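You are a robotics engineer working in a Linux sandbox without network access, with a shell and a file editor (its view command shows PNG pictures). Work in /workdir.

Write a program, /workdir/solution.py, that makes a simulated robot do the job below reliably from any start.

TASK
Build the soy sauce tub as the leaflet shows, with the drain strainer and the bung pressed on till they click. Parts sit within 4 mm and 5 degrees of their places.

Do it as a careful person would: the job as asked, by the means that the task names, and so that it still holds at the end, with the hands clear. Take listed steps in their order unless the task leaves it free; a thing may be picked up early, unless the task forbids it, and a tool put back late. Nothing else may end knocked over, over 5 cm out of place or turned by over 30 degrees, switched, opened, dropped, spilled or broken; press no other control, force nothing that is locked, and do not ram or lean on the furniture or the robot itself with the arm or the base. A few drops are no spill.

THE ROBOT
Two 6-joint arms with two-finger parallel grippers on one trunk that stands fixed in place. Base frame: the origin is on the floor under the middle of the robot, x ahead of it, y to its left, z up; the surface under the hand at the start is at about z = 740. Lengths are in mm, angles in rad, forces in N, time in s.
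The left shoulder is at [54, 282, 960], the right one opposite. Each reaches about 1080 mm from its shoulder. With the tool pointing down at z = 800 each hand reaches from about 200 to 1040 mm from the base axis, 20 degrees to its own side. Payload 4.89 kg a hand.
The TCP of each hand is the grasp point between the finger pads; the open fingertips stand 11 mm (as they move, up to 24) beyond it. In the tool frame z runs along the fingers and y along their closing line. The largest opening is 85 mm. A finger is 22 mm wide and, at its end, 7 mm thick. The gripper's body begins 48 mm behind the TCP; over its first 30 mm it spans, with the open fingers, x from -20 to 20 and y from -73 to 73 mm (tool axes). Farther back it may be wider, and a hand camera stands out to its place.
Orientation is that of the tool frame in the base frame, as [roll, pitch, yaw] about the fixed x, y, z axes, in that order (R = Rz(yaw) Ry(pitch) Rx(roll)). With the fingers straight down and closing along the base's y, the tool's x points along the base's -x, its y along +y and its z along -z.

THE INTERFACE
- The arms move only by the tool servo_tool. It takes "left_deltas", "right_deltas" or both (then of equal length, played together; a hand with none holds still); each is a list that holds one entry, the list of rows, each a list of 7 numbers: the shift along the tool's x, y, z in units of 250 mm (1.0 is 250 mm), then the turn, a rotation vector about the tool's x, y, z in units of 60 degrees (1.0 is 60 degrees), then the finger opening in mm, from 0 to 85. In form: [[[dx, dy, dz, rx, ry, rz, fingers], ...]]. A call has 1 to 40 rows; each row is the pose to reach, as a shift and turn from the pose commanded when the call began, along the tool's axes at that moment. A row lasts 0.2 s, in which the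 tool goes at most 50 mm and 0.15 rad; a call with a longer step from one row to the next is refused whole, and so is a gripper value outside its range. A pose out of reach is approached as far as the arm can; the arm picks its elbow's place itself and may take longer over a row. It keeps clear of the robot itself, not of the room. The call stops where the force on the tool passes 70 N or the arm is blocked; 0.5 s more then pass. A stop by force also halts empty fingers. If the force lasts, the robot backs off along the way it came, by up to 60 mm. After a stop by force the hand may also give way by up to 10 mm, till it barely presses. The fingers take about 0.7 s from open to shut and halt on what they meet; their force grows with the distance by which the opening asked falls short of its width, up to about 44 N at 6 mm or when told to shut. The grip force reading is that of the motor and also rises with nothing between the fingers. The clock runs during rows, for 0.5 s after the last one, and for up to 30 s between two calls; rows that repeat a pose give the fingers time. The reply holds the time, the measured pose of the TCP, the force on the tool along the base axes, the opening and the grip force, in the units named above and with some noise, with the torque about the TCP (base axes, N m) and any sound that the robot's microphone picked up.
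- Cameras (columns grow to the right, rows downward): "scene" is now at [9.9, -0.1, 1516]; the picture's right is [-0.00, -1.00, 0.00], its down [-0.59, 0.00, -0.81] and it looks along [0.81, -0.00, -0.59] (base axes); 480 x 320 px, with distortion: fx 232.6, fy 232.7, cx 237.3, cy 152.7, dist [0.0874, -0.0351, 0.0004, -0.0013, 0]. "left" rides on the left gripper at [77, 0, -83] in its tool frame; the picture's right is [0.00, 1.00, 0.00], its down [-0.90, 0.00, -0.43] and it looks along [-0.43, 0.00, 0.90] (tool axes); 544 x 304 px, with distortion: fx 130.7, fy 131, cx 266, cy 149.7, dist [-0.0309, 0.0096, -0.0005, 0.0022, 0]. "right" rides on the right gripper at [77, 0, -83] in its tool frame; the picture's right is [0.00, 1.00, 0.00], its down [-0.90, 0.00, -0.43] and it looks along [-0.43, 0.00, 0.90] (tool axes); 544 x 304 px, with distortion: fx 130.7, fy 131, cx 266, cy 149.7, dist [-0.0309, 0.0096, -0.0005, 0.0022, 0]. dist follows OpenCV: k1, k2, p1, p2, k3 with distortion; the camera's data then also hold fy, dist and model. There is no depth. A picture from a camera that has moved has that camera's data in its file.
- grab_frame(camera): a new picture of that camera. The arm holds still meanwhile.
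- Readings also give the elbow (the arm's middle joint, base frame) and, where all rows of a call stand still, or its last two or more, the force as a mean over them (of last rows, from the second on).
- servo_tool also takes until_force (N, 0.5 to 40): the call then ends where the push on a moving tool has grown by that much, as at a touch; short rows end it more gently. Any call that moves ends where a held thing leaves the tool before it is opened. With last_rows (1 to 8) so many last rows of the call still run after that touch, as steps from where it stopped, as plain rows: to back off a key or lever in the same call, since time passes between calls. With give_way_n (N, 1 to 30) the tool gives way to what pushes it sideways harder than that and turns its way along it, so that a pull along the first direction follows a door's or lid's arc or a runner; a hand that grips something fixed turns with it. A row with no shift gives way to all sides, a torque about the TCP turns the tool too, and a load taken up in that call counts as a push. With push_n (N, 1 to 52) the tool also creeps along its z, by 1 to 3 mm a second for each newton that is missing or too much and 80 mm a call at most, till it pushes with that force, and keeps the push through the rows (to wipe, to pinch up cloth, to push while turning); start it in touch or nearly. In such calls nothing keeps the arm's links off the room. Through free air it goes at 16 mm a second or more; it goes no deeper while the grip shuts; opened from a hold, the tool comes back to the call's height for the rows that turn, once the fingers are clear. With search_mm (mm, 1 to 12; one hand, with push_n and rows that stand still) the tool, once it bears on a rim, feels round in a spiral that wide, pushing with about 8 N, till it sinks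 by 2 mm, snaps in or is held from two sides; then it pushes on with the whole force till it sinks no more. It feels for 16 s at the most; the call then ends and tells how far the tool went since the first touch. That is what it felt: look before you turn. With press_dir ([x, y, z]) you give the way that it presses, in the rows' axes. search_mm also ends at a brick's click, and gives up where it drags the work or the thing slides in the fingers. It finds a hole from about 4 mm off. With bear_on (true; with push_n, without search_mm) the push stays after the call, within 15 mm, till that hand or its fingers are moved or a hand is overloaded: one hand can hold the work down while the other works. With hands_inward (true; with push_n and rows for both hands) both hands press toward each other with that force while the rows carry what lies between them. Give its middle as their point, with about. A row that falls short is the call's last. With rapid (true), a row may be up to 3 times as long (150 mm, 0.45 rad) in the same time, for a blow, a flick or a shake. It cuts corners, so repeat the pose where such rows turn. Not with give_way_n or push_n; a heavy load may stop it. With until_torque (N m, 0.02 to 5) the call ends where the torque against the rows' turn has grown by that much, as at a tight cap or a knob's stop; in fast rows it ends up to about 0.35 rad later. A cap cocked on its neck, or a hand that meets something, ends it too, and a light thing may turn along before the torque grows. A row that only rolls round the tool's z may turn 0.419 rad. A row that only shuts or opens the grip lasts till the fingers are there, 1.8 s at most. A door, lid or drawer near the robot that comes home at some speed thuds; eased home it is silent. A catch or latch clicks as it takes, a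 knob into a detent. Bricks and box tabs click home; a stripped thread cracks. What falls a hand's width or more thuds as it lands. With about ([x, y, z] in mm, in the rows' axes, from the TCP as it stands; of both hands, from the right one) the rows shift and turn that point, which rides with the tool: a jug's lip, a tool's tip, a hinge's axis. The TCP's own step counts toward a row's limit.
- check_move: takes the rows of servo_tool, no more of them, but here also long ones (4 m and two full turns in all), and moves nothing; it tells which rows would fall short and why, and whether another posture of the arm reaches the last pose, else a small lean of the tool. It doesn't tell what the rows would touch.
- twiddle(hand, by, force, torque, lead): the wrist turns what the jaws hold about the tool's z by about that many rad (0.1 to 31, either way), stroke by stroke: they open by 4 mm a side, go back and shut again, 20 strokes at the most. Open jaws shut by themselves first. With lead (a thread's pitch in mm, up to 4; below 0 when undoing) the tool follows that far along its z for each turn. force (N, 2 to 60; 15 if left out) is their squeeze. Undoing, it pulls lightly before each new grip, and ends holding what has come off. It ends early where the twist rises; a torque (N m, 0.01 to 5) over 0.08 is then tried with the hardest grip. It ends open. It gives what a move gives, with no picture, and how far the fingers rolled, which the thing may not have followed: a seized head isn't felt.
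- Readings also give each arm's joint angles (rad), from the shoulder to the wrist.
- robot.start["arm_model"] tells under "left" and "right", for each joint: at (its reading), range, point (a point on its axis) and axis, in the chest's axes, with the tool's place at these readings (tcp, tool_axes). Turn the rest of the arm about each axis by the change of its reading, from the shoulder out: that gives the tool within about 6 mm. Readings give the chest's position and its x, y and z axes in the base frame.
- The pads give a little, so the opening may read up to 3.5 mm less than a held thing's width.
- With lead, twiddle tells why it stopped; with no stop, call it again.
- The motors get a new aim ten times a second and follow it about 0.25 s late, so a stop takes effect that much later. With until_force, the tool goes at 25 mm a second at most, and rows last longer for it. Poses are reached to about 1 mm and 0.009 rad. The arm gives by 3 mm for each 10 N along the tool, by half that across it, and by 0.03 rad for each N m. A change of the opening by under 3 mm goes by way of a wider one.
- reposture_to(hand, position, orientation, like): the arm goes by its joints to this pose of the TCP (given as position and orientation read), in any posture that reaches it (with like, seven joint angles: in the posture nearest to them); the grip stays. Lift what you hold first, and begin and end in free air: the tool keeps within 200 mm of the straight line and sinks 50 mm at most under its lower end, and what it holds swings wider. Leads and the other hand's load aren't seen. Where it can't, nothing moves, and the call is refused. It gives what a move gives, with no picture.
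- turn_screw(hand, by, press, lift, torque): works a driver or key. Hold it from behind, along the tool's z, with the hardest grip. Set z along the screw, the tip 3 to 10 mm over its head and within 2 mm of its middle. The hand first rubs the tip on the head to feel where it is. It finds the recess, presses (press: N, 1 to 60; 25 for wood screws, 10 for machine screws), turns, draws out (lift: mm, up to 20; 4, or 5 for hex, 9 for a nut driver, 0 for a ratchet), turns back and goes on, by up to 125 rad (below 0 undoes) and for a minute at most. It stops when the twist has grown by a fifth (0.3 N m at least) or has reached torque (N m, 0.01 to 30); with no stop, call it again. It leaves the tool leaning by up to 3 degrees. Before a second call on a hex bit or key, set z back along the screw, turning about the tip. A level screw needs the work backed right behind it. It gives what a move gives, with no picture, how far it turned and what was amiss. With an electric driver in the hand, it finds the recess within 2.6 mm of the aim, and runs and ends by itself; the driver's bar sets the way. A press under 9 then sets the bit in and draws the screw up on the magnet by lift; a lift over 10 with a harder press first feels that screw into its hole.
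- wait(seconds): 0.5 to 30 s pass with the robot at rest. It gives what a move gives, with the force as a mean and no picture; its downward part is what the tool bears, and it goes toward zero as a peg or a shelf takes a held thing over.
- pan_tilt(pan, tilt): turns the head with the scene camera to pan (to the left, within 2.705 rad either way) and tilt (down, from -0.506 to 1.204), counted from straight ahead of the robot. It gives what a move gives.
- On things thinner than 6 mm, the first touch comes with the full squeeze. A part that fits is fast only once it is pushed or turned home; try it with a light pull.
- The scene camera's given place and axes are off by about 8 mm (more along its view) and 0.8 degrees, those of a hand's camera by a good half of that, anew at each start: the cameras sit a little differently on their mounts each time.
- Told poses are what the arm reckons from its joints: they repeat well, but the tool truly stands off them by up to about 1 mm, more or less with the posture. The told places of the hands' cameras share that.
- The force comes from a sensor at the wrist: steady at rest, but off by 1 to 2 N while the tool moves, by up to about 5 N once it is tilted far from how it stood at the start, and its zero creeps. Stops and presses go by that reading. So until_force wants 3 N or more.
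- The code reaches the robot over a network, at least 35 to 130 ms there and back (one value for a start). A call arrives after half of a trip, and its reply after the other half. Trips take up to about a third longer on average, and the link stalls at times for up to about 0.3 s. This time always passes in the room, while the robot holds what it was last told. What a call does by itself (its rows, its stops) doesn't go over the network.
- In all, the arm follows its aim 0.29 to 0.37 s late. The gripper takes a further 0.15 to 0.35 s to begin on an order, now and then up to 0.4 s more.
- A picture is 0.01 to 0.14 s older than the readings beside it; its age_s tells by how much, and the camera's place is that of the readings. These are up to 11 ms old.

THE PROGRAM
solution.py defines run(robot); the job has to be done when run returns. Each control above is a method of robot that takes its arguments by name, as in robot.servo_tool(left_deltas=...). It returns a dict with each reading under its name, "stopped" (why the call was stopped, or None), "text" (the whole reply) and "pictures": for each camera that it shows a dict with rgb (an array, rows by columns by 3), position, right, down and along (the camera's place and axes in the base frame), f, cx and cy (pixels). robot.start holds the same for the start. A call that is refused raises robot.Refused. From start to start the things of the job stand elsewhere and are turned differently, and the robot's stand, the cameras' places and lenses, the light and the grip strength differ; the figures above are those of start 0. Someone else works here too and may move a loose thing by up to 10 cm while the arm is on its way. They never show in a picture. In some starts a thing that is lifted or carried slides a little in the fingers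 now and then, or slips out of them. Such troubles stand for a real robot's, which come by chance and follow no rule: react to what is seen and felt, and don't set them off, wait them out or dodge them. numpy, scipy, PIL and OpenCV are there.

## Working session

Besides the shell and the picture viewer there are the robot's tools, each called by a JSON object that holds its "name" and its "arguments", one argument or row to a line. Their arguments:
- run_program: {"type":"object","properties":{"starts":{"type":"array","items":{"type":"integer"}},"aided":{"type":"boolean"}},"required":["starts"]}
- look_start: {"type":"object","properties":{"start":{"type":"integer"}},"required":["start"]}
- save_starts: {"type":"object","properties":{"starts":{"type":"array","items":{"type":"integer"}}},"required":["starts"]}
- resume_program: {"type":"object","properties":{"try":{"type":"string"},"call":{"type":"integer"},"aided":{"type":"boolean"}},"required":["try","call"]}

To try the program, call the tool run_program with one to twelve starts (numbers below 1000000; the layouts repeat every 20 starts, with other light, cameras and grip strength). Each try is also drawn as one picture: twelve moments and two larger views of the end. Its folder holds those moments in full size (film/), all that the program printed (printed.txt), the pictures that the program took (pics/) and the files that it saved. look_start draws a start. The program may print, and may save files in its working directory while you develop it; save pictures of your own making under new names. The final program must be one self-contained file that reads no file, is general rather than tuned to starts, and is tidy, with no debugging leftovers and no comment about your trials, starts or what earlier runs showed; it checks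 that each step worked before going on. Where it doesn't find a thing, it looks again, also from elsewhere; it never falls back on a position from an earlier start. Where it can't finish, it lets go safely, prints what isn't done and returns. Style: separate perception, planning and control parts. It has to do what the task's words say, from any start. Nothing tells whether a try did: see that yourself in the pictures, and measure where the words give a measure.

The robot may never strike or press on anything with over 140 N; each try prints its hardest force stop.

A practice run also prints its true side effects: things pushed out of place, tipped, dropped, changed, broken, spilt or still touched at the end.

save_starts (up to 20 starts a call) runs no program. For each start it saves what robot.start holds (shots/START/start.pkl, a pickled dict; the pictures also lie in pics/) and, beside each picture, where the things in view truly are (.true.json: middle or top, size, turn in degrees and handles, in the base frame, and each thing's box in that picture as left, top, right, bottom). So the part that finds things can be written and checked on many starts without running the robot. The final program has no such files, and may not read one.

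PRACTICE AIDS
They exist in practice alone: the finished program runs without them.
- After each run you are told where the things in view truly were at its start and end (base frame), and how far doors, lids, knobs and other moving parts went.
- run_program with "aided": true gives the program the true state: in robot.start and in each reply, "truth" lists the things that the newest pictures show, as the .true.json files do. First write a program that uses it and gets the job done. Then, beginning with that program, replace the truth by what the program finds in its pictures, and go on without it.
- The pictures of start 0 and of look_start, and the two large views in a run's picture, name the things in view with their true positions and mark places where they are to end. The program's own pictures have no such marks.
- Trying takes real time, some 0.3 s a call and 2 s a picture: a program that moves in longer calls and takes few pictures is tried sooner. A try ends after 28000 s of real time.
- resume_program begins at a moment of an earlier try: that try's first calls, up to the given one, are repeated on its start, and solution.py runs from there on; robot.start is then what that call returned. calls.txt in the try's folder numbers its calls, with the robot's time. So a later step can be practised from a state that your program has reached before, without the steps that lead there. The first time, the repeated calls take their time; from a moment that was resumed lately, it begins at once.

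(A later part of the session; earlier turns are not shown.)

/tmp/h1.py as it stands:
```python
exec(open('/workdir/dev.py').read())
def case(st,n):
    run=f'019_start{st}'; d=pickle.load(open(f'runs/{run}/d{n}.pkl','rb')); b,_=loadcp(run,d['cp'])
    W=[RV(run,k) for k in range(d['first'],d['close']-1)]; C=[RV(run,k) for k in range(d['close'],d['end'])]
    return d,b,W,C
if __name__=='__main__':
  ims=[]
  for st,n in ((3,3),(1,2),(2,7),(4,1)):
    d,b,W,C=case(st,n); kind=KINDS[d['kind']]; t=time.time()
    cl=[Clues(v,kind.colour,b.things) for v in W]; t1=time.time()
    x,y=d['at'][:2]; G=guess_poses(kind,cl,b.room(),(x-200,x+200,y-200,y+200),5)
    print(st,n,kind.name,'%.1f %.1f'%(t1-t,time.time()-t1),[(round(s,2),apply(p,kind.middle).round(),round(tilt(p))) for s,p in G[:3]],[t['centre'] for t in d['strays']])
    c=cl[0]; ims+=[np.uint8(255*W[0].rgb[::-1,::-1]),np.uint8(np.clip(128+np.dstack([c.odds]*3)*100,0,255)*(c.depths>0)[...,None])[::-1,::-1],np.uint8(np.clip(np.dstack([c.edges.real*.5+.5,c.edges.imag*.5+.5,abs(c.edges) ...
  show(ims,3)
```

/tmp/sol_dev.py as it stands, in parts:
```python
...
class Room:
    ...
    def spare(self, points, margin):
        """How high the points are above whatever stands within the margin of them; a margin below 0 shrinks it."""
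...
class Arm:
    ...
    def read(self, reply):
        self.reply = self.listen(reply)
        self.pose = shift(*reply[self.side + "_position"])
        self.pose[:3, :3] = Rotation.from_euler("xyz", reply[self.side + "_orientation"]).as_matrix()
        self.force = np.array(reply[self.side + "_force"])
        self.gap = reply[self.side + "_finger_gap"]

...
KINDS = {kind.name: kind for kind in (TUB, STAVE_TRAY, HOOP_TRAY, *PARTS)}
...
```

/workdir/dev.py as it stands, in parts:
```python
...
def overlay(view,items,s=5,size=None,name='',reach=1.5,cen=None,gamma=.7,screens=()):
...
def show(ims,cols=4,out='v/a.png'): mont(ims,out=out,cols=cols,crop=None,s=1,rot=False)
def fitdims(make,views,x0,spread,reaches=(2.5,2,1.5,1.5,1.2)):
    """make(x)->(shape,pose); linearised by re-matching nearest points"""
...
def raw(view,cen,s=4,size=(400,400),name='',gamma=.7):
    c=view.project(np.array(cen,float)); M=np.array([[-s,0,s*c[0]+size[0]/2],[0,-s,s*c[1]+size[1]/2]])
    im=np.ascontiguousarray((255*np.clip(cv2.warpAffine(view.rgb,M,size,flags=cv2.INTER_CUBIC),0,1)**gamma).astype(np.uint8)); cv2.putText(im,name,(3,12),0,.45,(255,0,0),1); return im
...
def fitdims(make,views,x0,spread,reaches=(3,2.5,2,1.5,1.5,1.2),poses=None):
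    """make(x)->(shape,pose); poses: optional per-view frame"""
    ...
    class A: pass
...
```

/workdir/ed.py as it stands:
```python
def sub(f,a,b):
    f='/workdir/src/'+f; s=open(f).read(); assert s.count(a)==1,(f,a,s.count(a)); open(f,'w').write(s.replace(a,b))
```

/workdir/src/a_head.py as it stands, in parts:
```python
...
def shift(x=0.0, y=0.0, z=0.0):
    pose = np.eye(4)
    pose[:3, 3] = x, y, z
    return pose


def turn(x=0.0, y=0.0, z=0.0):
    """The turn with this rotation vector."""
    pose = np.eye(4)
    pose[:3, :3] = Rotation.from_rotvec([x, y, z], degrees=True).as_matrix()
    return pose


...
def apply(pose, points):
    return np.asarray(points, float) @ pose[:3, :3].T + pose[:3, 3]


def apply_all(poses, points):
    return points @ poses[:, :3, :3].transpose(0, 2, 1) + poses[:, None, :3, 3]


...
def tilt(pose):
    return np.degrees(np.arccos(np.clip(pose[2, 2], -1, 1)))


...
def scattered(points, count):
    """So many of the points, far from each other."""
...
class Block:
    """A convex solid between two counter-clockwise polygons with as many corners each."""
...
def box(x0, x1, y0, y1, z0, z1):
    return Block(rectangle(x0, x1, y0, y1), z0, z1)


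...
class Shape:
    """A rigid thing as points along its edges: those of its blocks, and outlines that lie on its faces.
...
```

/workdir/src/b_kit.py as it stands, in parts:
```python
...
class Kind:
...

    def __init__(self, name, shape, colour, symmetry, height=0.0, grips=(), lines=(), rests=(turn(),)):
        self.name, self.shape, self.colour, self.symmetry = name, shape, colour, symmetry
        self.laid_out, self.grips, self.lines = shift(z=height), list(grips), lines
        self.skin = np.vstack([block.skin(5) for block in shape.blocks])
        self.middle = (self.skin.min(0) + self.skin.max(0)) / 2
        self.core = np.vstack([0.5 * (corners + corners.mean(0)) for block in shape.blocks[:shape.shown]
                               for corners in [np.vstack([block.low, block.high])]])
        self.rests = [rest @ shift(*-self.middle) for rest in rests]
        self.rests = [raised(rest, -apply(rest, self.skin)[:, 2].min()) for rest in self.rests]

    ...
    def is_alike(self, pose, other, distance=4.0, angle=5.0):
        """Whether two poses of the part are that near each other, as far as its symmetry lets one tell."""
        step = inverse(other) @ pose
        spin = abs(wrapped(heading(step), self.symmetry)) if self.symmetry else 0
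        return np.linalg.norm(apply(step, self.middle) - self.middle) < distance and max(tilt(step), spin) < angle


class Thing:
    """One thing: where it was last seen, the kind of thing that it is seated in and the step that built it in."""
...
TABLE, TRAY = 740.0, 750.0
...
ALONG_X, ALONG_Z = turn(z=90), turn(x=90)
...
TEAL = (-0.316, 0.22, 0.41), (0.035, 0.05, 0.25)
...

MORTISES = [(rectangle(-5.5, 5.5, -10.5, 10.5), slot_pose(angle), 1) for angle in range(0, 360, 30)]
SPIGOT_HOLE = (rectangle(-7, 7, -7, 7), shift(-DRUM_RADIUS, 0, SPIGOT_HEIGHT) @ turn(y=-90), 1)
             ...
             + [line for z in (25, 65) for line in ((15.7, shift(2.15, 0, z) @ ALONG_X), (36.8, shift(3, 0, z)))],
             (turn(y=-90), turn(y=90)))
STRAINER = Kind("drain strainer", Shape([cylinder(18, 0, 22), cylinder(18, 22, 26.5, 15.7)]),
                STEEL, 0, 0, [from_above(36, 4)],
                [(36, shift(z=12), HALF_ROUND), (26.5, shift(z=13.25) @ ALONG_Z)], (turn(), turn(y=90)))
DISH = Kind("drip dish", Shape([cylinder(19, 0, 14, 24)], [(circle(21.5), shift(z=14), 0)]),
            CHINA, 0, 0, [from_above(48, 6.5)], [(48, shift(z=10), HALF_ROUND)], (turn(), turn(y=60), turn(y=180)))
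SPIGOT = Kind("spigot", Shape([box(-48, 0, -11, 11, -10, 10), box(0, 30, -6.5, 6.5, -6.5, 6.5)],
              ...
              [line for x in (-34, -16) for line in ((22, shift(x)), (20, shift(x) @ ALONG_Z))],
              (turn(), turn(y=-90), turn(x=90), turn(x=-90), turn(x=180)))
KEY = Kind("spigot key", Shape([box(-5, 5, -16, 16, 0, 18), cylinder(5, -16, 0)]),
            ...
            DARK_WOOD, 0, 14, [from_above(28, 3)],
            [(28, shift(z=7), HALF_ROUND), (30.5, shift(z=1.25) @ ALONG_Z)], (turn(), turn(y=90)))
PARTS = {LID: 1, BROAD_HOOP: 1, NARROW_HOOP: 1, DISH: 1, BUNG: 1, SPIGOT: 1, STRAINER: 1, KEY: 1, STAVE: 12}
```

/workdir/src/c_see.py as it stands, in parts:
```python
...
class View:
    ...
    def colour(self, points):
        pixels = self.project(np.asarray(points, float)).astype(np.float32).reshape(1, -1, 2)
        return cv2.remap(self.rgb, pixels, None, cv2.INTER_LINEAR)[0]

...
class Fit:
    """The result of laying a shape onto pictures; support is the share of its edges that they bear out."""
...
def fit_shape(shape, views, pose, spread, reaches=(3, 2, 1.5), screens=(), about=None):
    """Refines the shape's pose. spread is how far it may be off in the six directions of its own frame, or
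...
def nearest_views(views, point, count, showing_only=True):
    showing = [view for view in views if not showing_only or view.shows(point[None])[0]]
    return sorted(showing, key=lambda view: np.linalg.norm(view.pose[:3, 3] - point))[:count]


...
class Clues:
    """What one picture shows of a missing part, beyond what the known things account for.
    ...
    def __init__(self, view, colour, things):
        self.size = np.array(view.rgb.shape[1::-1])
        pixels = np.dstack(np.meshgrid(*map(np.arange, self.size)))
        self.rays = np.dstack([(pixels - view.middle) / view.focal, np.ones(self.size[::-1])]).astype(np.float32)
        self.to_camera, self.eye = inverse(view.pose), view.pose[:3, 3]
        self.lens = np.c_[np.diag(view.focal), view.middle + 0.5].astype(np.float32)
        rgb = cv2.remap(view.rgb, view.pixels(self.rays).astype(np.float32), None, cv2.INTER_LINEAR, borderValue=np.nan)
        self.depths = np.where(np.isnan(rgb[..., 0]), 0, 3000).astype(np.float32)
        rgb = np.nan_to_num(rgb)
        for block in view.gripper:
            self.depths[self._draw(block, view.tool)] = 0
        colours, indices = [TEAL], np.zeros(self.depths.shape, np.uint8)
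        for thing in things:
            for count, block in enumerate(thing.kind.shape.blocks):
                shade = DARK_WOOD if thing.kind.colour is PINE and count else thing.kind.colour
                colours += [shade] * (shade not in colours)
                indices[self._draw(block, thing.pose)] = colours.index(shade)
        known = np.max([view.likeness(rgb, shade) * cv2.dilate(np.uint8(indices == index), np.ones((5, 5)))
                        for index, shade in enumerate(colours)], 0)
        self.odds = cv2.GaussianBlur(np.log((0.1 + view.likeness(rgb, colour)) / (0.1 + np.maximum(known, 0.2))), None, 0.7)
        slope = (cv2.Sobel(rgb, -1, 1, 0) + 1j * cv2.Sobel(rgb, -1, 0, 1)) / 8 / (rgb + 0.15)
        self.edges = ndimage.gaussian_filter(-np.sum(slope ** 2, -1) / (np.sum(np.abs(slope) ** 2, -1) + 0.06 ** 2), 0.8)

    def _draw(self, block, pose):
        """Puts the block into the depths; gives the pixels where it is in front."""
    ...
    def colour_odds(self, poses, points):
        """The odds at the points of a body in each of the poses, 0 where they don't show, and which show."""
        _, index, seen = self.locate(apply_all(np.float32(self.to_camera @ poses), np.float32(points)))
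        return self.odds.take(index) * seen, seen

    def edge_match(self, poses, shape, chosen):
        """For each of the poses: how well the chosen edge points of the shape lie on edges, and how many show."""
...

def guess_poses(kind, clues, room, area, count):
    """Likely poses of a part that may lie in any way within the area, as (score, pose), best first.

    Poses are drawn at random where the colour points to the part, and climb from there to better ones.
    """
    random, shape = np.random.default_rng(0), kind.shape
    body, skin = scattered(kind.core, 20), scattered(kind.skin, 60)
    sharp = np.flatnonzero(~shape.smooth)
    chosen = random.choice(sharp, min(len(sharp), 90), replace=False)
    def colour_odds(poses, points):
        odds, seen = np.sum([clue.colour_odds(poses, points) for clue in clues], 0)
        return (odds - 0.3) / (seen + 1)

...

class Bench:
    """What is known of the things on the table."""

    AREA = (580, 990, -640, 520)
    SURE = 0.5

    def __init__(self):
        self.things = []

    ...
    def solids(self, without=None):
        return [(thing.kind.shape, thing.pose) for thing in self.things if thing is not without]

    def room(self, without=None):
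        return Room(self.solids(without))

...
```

View /workdir/v/a.png

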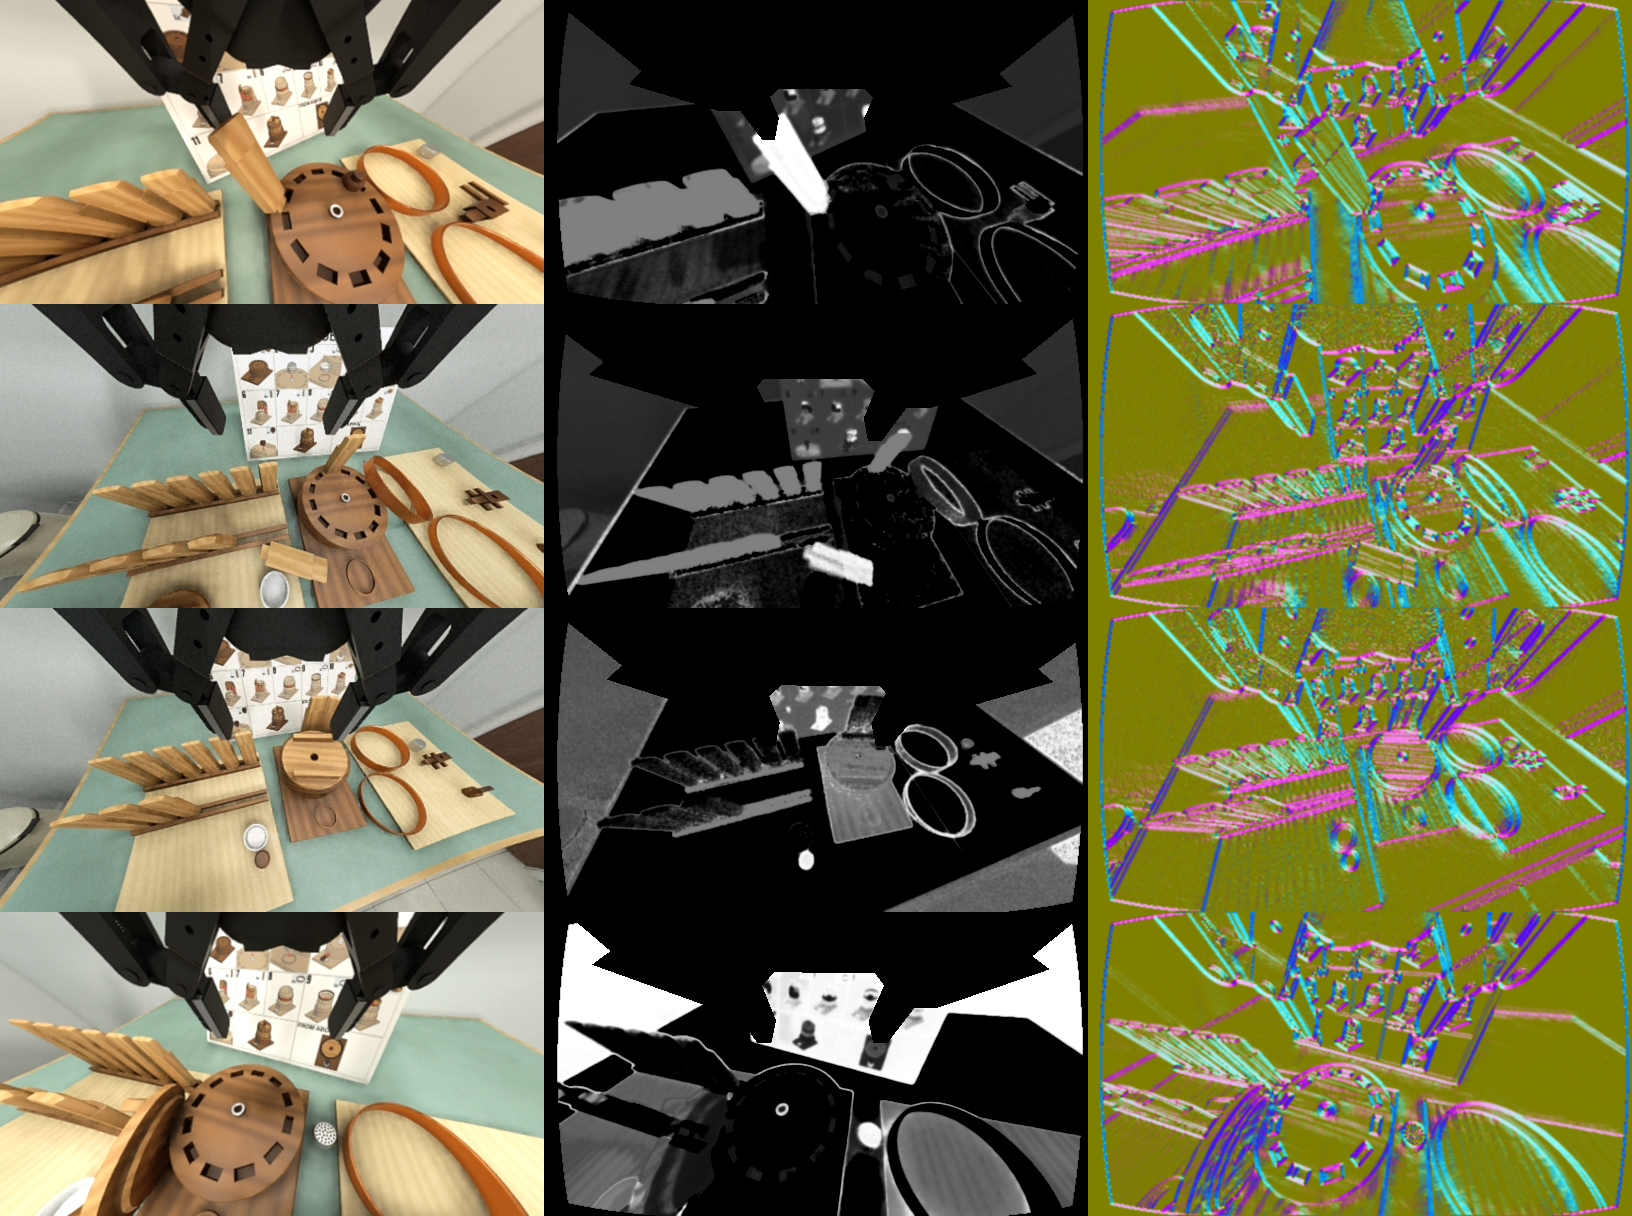

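```bash
cd /workdir; python3 - <<'EOF'
from ed import sub
s=open('src/c_see.py').read()
a=s.index('def guess_poses('); b=s.index('class Bench:')
s=s[:a]+'''class Hunt:
    """The search for a part that may lie in any way."""

    def __init__(self, kind, views, bench):
        self.kind, self.views, self.room, self.solids = kind, views, bench.room(), bench.solids()
        self.clues = [Clues(view, kind.colour, bench.things) for view in views]
        self.random = np.random.default_rng(len(views))
        self.body, self.skin = scattered(kind.core, 20), scattered(kind.skin, 60)
        self.edge_points = self.random.permutation(np.flatnonzero(~kind.shape.smooth))[:90]

    def odds(self, poses, points):
        odds, seen = np.sum([clue.colour_odds(poses, points) for clue in self.clues], 0)
        return (odds - 0.3) / (seen + 1)

    def gaps(self, poses):
        """How high the part would float in these poses."""
        return self.room.spare(apply_all(poses, self.skin), -2).min(1)

    def scores(self, poses):
        match, seen = np.sum([clue.edge_match(poses, self.kind.shape, self.edge_points) for clue in self.clues], 0)
        gaps = self.gaps(poses)
        return (self.odds(poses, self.body).mean(1) + 2 * match / (seen + 30)
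                - np.clip(np.maximum(gaps - 5, -3 - gaps) / 40, 0, 1))

    def settled(self, poses, share):
        some = self.random.random(len(poses)) < share
        poses[some, 2, 3] -= self.gaps(poses[some])
        return poses

    def draw(self, area, count):
        """Random poses, most of them about level, in which the part covers a spot that has its colour."""
        random = self.random
        spots = np.mgrid[area[0]:area[1]:4, area[2]:area[3]:4, :1].reshape(3, -1).T.astype(float)
        spots[:, 2] = -self.room.spare(spots, -2)
        spots = np.vstack([spots + (0, 0, height) for height in (5, 14, 28, 50, 80) if height < self.kind.shape.radius + 15])
        weights = np.exp(5 * self.odds(np.eye(4)[None], spots)[0])
        turns = (Rotation.from_rotvec(random.normal(0, (1, 1, 0), (count, 3)) * random.choice((0, 0.25, 1), (count, 1)))
                 * Rotation.from_rotvec(random.normal(0, (0, 0, 10), (count, 3)))
                 * Rotation.create_group("O")[random.integers(24, size=count)])
        poses = np.tile(np.eye(4), (count, 1, 1))
        poses[:, :3, :3] = turns.as_matrix()
        poses[:, :3, 3] = random.choice(spots, count, p=weights / weights.sum()) - turns.apply(random.choice(self.body, count))
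        return self.settled(poses, 0.8)

    def climb(self, poses):
        """Lets ever fewer of the poses try ever smaller random steps; gives the last ones, best first."""
        scores, middle = self.scores(poses), self.kind.middle
        radius = np.linalg.norm(self.skin - middle, axis=1).max()
        for keep, step in zip((2000, 1200, 700, 400, 250, 150, 100, 80, 60), (8, 8, 6, 5, 4, 3, 2, 1.5, 1)):
            order = np.argsort(-scores)[:keep]
            poses, scores = poses[order], scores[order]
            for _ in range(max(4, 3000 // keep)):
                sizes = step * self.random.normal(0, 1, (keep, 6)) * (self.random.random((keep, 6)) < 0.5)
                moved = poses.copy()
                moved[:, :3, :3] = Rotation.from_rotvec(sizes[:, 3:] / radius).as_matrix() @ poses[:, :3, :3]
                moved[:, :3, 3] += sizes[:, :3] + (poses - moved)[:, :3, :3] @ middle
                tried = self.scores(self.settled(moved, 0.4))
                poses[tried > scores], scores = moved[tried > scores], np.maximum(scores, tried)
        return poses[np.argsort(-scores)]

    def best(self, area):
        """The best fit within the area, of the likeliest poses and of those that look much like them."""
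        kind, poses, guesses = self.kind, self.draw(area, 40000), []
        for pose in self.climb(poses[np.argsort(-self.odds(poses, self.body).mean(1))[:4000]]):
            if len(guesses) < 3 * len(kind.flips) and not any(kind.is_alike(pose, guess, 6, 20) for guess in guesses):
                guesses += [pose @ flip for flip in kind.flips]
        fits = [fit_shape(kind.shape, nearest_views(self.views, middle, 4), pose, (3, 3, 3, 6, 6, 6), (3, 2, 1.5, 1.5),
                          self.solids, shift(*middle)) for pose in guesses for middle in [apply(pose, kind.middle)]]
        scores = self.scores(np.array([fit.pose for fit in fits]))
        merits = scores / 2 + [fit.support for fit in fits]
        self.log = [(merits[k], scores[k], fits[k].support, fits[k].pose) for k in np.argsort(-merits)]
        best = np.argmax(merits)
        return Fit(fits[best].pose, fits[best].support * np.clip(scores[best] / 0.7, 0, 1))


'''+s[b:]
open('src/c_see.py','w').write(s)
sub('c_see.py','''        colours, indices = [TEAL], np.zeros(self.depths.shape, np.uint8)
''','''        colours, indices = [colour, TEAL], np.uint8(self._draw(TABLE_TOP, np.eye(4)))
''')
sub('b_kit.py','''MORTISES = [''','''TABLE_TOP = box(570, 990, -670, 550, 700, TABLE)
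MORTISES = [''')
sub('b_kit.py','''        self.rests = [rest @ shift(*-self.middle) for rest in rests]
''','''        self.flips = [shift(*self.middle) @ flip @ shift(*-self.middle) for flip in (turn(), *flips)]
        self.rests = [rest @ shift(*-self.middle) for rest in rests]
''')
sub('b_kit.py','''lines=(), rests=(turn(),)):''','''lines=(), rests=(turn(),), flips=()):''')
sub('b_kit.py','''(turn(y=-90), turn(y=90)))''','''(turn(y=-90), turn(y=90)), (turn(x=180), turn(y=180), turn(z=180)))''')
sub('b_kit.py','''(26.5, shift(z=13.25) @ ALONG_Z)], (turn(), turn(y=90)))''','''(26.5, shift(z=13.25) @ ALONG_Z)], (turn(), turn(y=90)),
                (turn(x=180), turn(x=90), turn(y=90)))''')
sub('b_kit.py','''(turn(), turn(y=60), turn(y=180)))''','''(turn(), turn(y=60)), (turn(x=180),))''')
sub('b_kit.py','''turn(x=-90), turn(x=180)))''','''turn(x=-90), turn(x=180)), (turn(x=90), turn(x=180), turn(x=-90)))''')
sub('b_kit.py','''(30.5, shift(z=1.25) @ ALONG_Z)], (turn(), turn(y=90)))''','''(30.5, shift(z=1.25) @ ALONG_Z)], (turn(), turn(y=90)), (turn(x=180),))''')
EOF
cat > /tmp/h2.py <<'EOF'
import sys; A=sys.argv[1:]; __name__='x'; exec(open('/tmp/h1.py').read())
res={}
for st in map(int,A):
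    prev=[]
    for n in sorted(int(f.split('/d')[-1][:-4]) for f in glob.glob(f'runs/019_start{st}/d*.pkl')):
        d,b,W,C=case(st,n); kind=KINDS[d['kind']]; t=time.time(); b.things+=prev; x,y=d['at'][:2]
        h=Hunt(kind,W,b); f=h.best((max(570,x-250),min(x+250,1000),y-250,y+250)); log=h.log; m=apply(f.pose,kind.middle); V=W; wide=f
        T=[t for t in d['strays'] if t['name']==kind.name]
        if C and T and d['strays'][0] is T[0]:
            V=C+nearest_views(W,m,2); h=Hunt(kind,V,b); f=h.best((m[0]-50,m[0]+50,m[1]-50,m[1]+50)); log=h.log; m=apply(f.pose,kind.middle)
        alt=[l for l in log if not kind.is_alike(l[3],f.pose,5,15)]
        res[st,n]=(kind.name,f.pose,wide.pose,f.support,log[0][:3],alt and alt[0][:3],T and (np.linalg.norm(T[-1]['centre']-m),tilt(f.pose)-T[-1]['tilt']),V is W)
        if f.support>.45: prev=prev+[Thing(kind,f.pose)]
    pickle.dump(res,open(f'/tmp/hunt{A[0]}.pkl','wb'))
EOF
time (python3 /tmp/h2.py 0 1 2 3 & python3 /tmp/h2.py 4 5 6 7; wait)
cat > /tmp/h3.py <<'EOF'
import sys; A=sys.argv[1:]; __name__='x'; exec(open('/tmp/h1.py').read())
R={**pickle.load(open('/tmp/hunt0.pkl','rb')),**pickle.load(open('/tmp/hunt4.pkl','rb'))}; ims=[]
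for key,(name,pose,wide,sup,best,alt,err,w) in sorted(R.items(),key=lambda kv:kv[1][0]):
    if not any(a in name for a in A): continue
    kind=KINDS[name]; d,b,W,C=case(*key); m=apply(pose,kind.middle)
    print(key,name[-8:],'%.2f'%sup,np.array(best),np.array(alt or []),'err',np.array(err or []).round(0),'t%.0f'%tilt(pose),'' if kind.is_alike(pose,wide,5,15) else 'WIDE DIFFERS')
    v=(nearest_views(W if w else C,m,1) or W)[0]
    ims.append(overlay(v,[(kind.shape,pose)],s=None,size=(270,230),name='%d/%d %.2f'%(*key,sup),screens=b.solids()))
show(ims,7)
EOF
python3 /tmp/h3.py stave
```

```text
(1, 2) stave 0.88 [1.78 1.79 0.88] [1.4  1.53 0.64] err [2. 0.] t93 
(1, 10) stave 0.73 [1.37 1.29 0.73] [1.17 1.   0.67] err [1. 0.] t0 
(1, 11) stave 0.78 [1.26 0.96 0.78] [1.16 0.94 0.69] err [2. 1.] t1 
(2, 8) stave 0.92 [1.75 1.65 0.92] [1.45 1.41 0.74] err [ 1. -0.] t82 
(2, 9) stave 0.80 [1.39 1.17 0.8 ] [1.17 0.97 0.69] err [1. 0.] t0 
(2, 12) stave 0.82 [1.55 1.46 0.82] [1.39 1.31 0.73] err [ 1. -1.] t89 
(3, 3) stave 0.72 [1.34 1.23 0.72] [1.11 1.06 0.58] err [ 1. -0.] t90 
(3, 4) stave 0.85 [1.63 1.57 0.85] [1.29 1.35 0.62] err [0. 0.] t90 
(3, 8) stave 0.79 [1.57 1.57 0.79] [1.25 1.27 0.62] err [ 1. -0.] t90 
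(4, 6) stave 0.81 [1.57 1.52 0.81] [1.2  1.22 0.59] err [ 2. -1.] t100 
(4, 9) stave 0.80 [1.46 1.32 0.8 ] [1.23 1.2  0.63] err [ 1. -1.] t83 
(4, 10) stave 0.79 [1.45 1.33 0.79] [1.25 1.15 0.67] err [ 2. -1.] t98 
(5, 10) stave 0.77 [1.41 1.29 0.77] [1.05 1.   0.55] err [ 1. -0.] t91 
(5, 12) stave 0.80 [1.49 1.38 0.8 ] [1.25 1.26 0.62] err [ 1. -0.] t86 
(5, 13) stave 0.83 [1.57 1.47 0.83] [1.12 1.08 0.58] err [ 1. -1.] t89 
(6, 7) stave 0.78 [1.5  1.45 0.78] [1.35 1.34 0.67] err [2. 1.] t11 
(6, 8) stave 0.48 [1.03 1.1  0.48] [0.96 1.09 0.42] err [220.  53.] t104 WIDE DIFFERS
(6, 12) stave 0.74 [1.38 1.28 0.74] [1.13 0.93 0.66] err [1. 0.] t0 
(7, 7) stave 0.69 [1.44 1.49 0.69] [1.31 1.34 0.64] err [ 2. -0.] t90 
(7, 8) stave 0.77 [1.51 1.48 0.77] [1.27 1.26 0.64] err [ 2. -1.] t85 
(7, 9) stave 0.81 [1.34 1.05 0.81] [1.11 0.88 0.67] err [1. 0.] t92 
real	2m51.367s
user	5m19.964s
sys	0m3.724s
```

View /workdir/v/a.png

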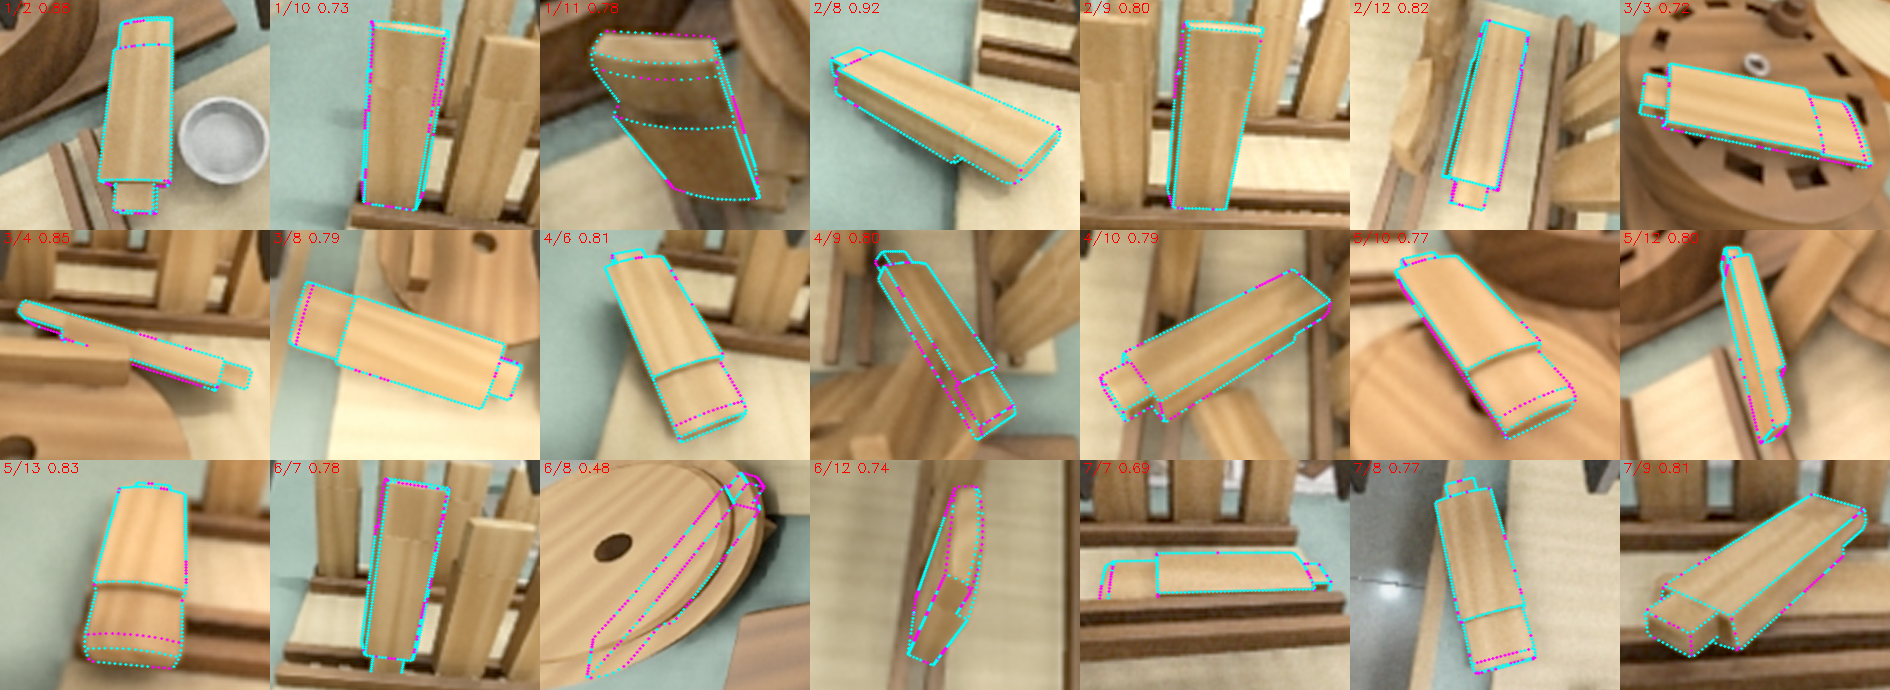

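```bash
cd /workdir; python3 /tmp/h3.py hoop lid dish strainer spigot bung | awk '{printf "%s%s %s%s %s %s| ", $1,$2,$3,$4,$5,($0~/DIFFERS/?"D":"")} NR%6==0{print ""}'
```

```text
(0,8) oadhoop 0.63 D| (1,1) oadhoop 0.76 | (2,5) oadhoop 0.71 | (3,9) oadhoop 0.69 D| (4,7) oadhoop 0.69 | (5,4) oadhoop 0.67 D| 
(6,5) oadhoop 0.76 D| (7,11) oadhoop 0.67 | (0,6) bung0.61 [1.33 | (1,3) bung0.53 [1.12 | (2,7) bung0.84 [1.88 | (3,2) bung0.71 [1.42 | 
(4,5) bung0.48 [1.26 | (6,11) bung0.64 [1.23 | (7,3) bung0.75 [1.8 | (1,8) strainer0.71 [1.59 | (3,5) strainer0.78 [1.66 | (4,1) strainer0.71 [1.61 | 
(5,8) strainer0.74 [1.71 | (6,6) strainer0.88 [1.78 | (7,10) strainer0.65 [1.57 | (2,10) ripdish 0.90 | (3,0) ripdish 0.91 | (4,4) ripdish 0.84 | 
(5,5) ripdish 0.58 | (6,9) ripdish 0.77 | (7,5) ripdish 0.89 | (0,4) lid0.78 [1.65 | (1,6) lid0.72 [1.51 | (2,3) lid0.55 [1.22 | 
(3,10) lid0.62 [1.46 | (4,0) lid0.61 [1.19 | (5,6) lid0.89 [1.25 | (6,4) lid0.40 [0.77 | (7,6) lid0.98 [1.53 | (0,7) rowhoop 0.69 D| 
(1,5) rowhoop 0.67 D| (2,4) rowhoop 0.72 D| (3,7) rowhoop 0.83 D| (4,3) rowhoop 0.77 | (5,14) rowhoop 0.64 D| (6,2) rowhoop 0.71 D| 
(7,13) rowhoop 0.72 | (0,14) spigot0.81 [1.66 | (1,9) spigot0.87 [1.8 | (2,11) spigot0.79 [1.39 | (3,1) spigot0.88 [1.76 | (4,2) spigot0.84 [1.68 | 
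(5,7) spigot0.79 [1.63 | (6,10) spigot0.86 [1.78 | (7,12) spigot0.81 [1.8 | (0,10) igotkey 0.62 | (1,7) igotkey 0.65 | (4,8) igotkey 0.89 | 
```

View /workdir/v/a.png

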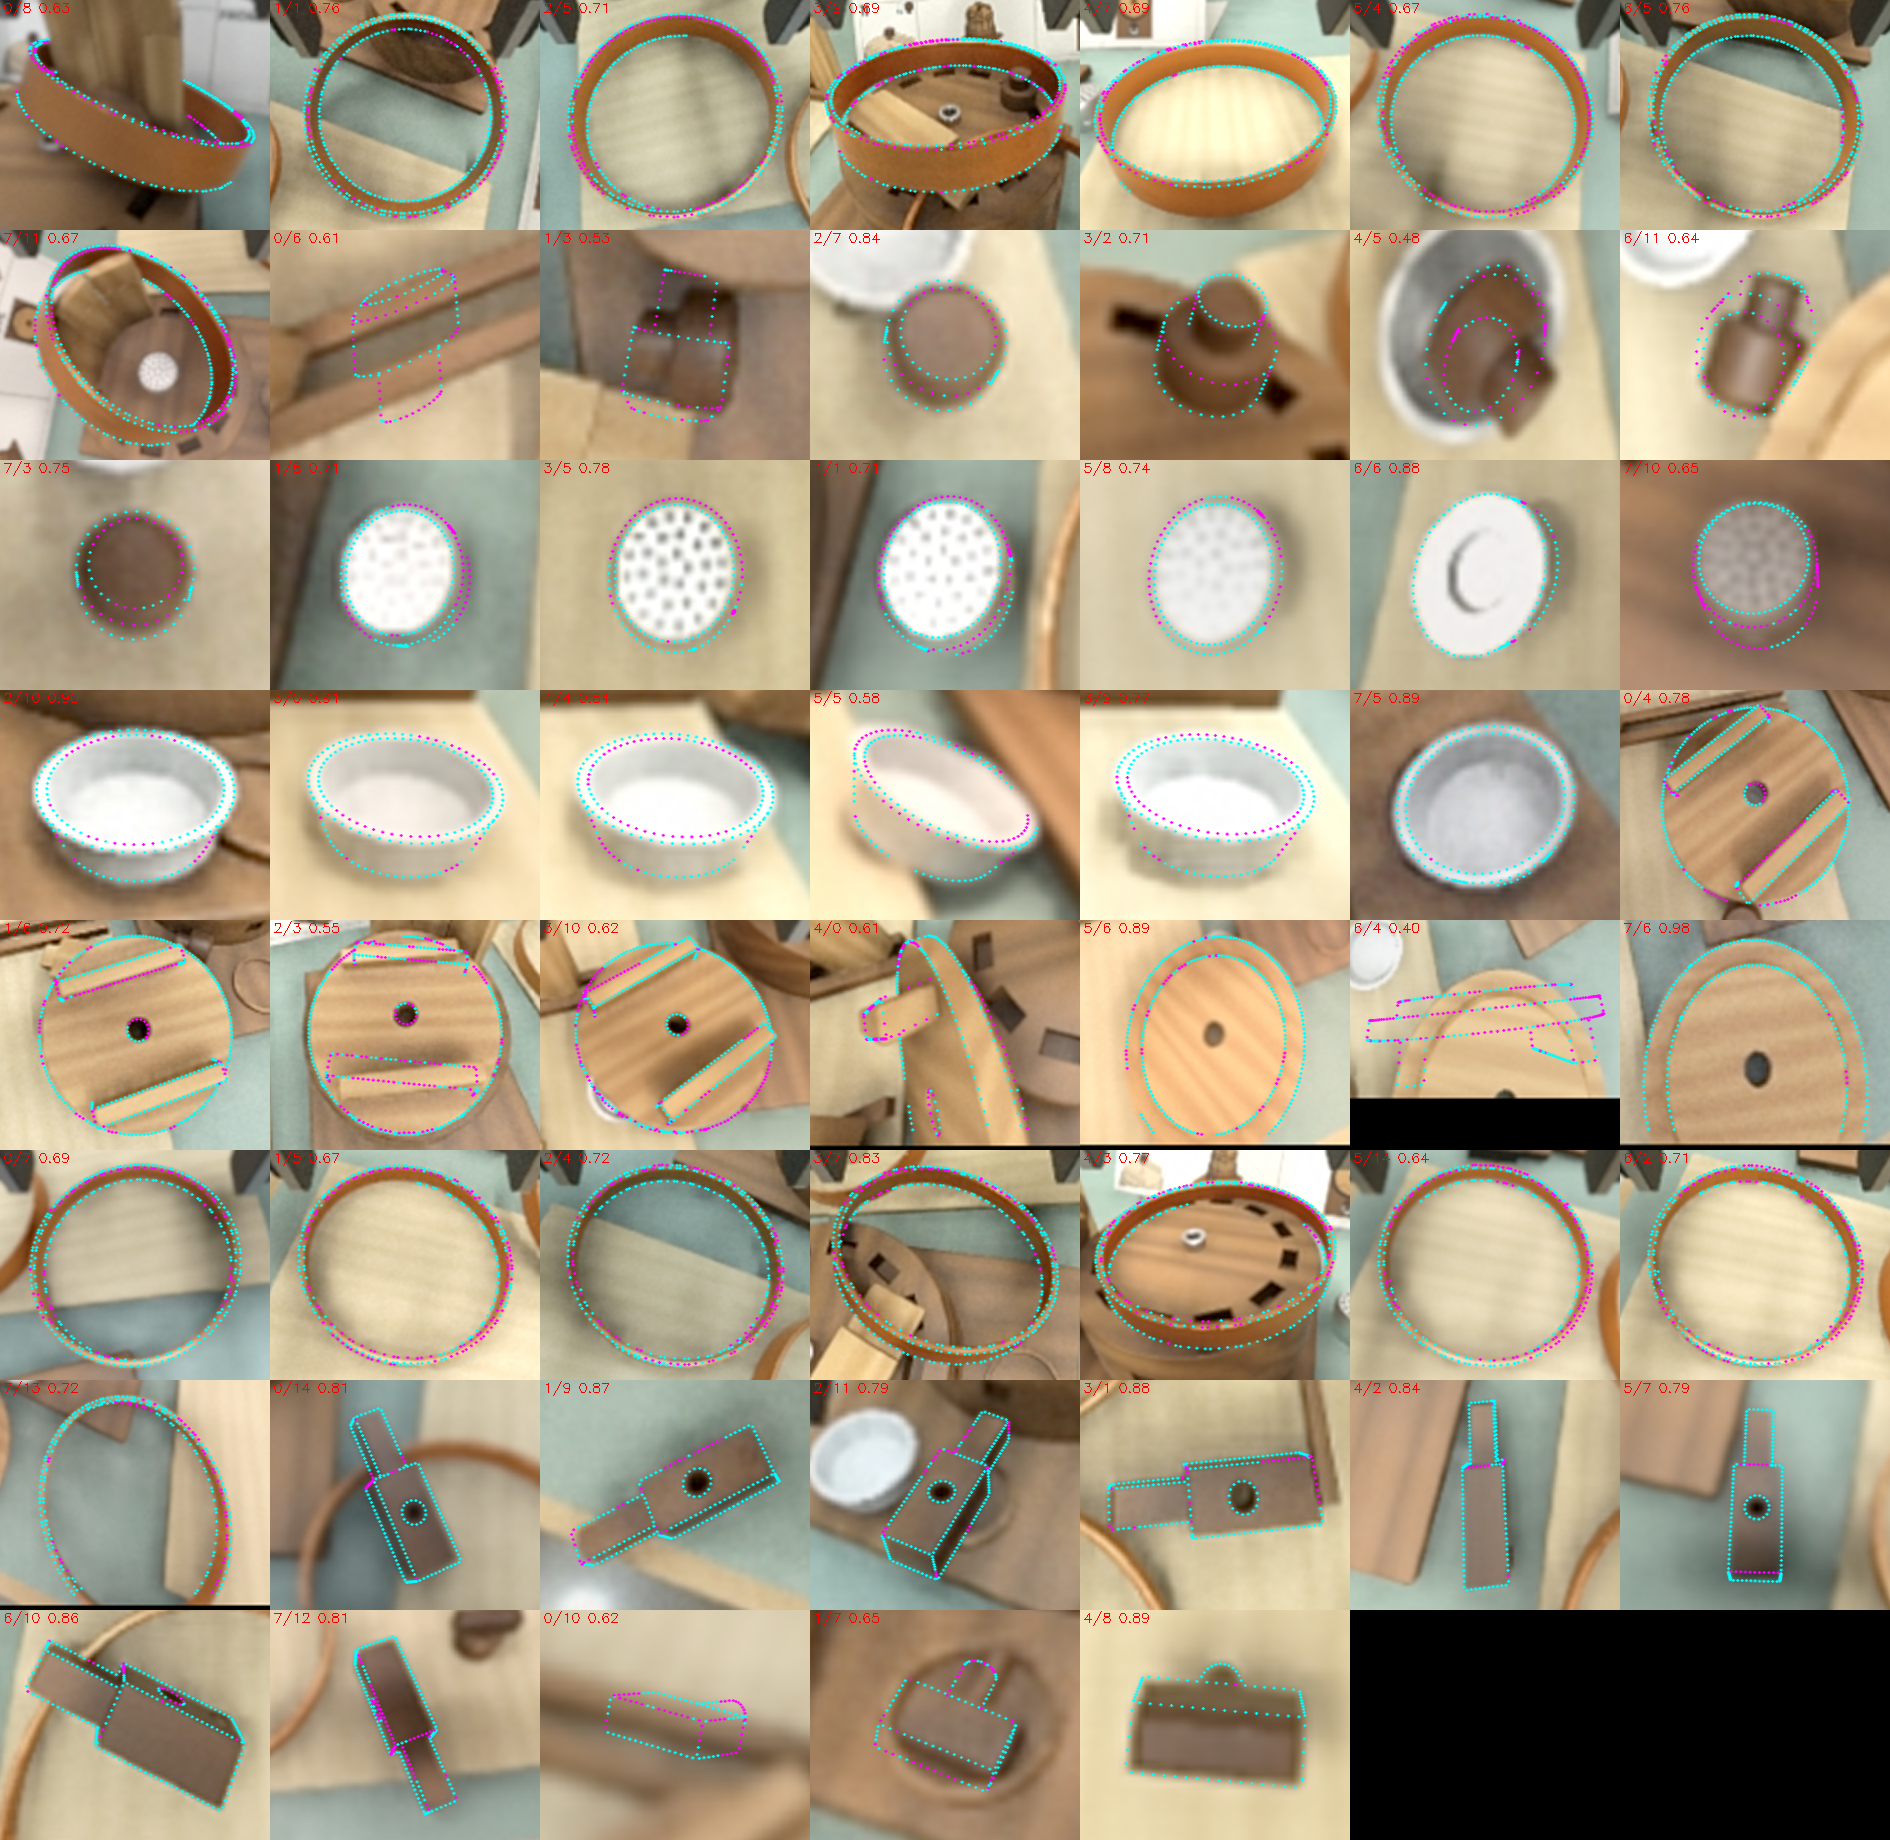

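```bash
cd /workdir; cat > /tmp/sd.py <<'EOF'
__name__='x'; exec(open('/tmp/h1.py').read())
R={**pickle.load(open('/tmp/hunt0.pkl','rb')),**pickle.load(open('/tmp/hunt4.pkl','rb'))}
keys=[(1,2),(2,8),(3,3),(3,8),(4,6),(5,10),(5,13),(7,8),(2,12),(4,10)]
C={k:case(*k)[3] for k in keys}; P={k:R[k][1] for k in keys}
def sec(r,xi,wi,g):
    a=np.linspace(-1,1,5)*(np.radians(15)-g/r); return np.vstack([(xi,-wi),r*np.c_[np.cos(a),np.sin(a)]-(64,0),(xi,wi)])
def make(x):
    top,step,tl,tx,tw,xi,wi,r0,r1,g=x
    return Shape([Block(sec(r0,xi,wi,g),0,step),Block(sec(r1,xi,wi,g),step,top),box(-5,tx,-tw,tw,-tl,0)]),np.eye(4)
x=np.array([110,82,14,5,10,-5.7,15.2,74,69.5,.4])
for it in range(3):
    sh=make(x)[0]; F={k:fit_shape(sh,C[k],P[k],(2,2,2,3,3,3),(2,1.5)) for k in keys}; P={k:F[k].pose for k in keys}
    V=[v for k in keys for v in C[k]]; Q=[P[k] for k in keys for v in C[k]]
    x,s=fitdims(make,V,x,[2,2,2,1,1,.3,1,1,1,1],(2,1.5),Q); print(x,s,np.mean([f.support for f in F.values()]))
ims=[]
for k,i in (((3,8),1),((4,6),0),((5,13),0),((2,8),1),((3,3),1),((7,8),2)):
    ims.append(raw(C[k][i],apply(P[k],(0,0,102)),7,(300,300)))
for k,i in (((3,8),1),((4,6),0),((5,13),0),((2,8),1),((3,3),1),((7,8),2)):
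    ims.append(overlay(C[k][i],[(make(x)[0],P[k])],7,(300,300),cen=apply(P[k],(0,0,102))))
show(ims,6)
EOF
python3 /tmp/sd.py
```

```text
[110.    81.93  13.51   4.9    9.97  -5.39  14.99  73.96  69.02   0.56] 0.757272358273576 0.8216707411584661
[110.    81.91  13.35   4.87   9.97  -5.26  14.95  73.93  68.93   0.6 ] 0.7692722371967655 0.8409113717167795
[110.01  81.9   13.31   4.85   9.97  -5.21  14.95  73.92  68.92   0.62] 0.7751718560452892 0.844321533712286
```

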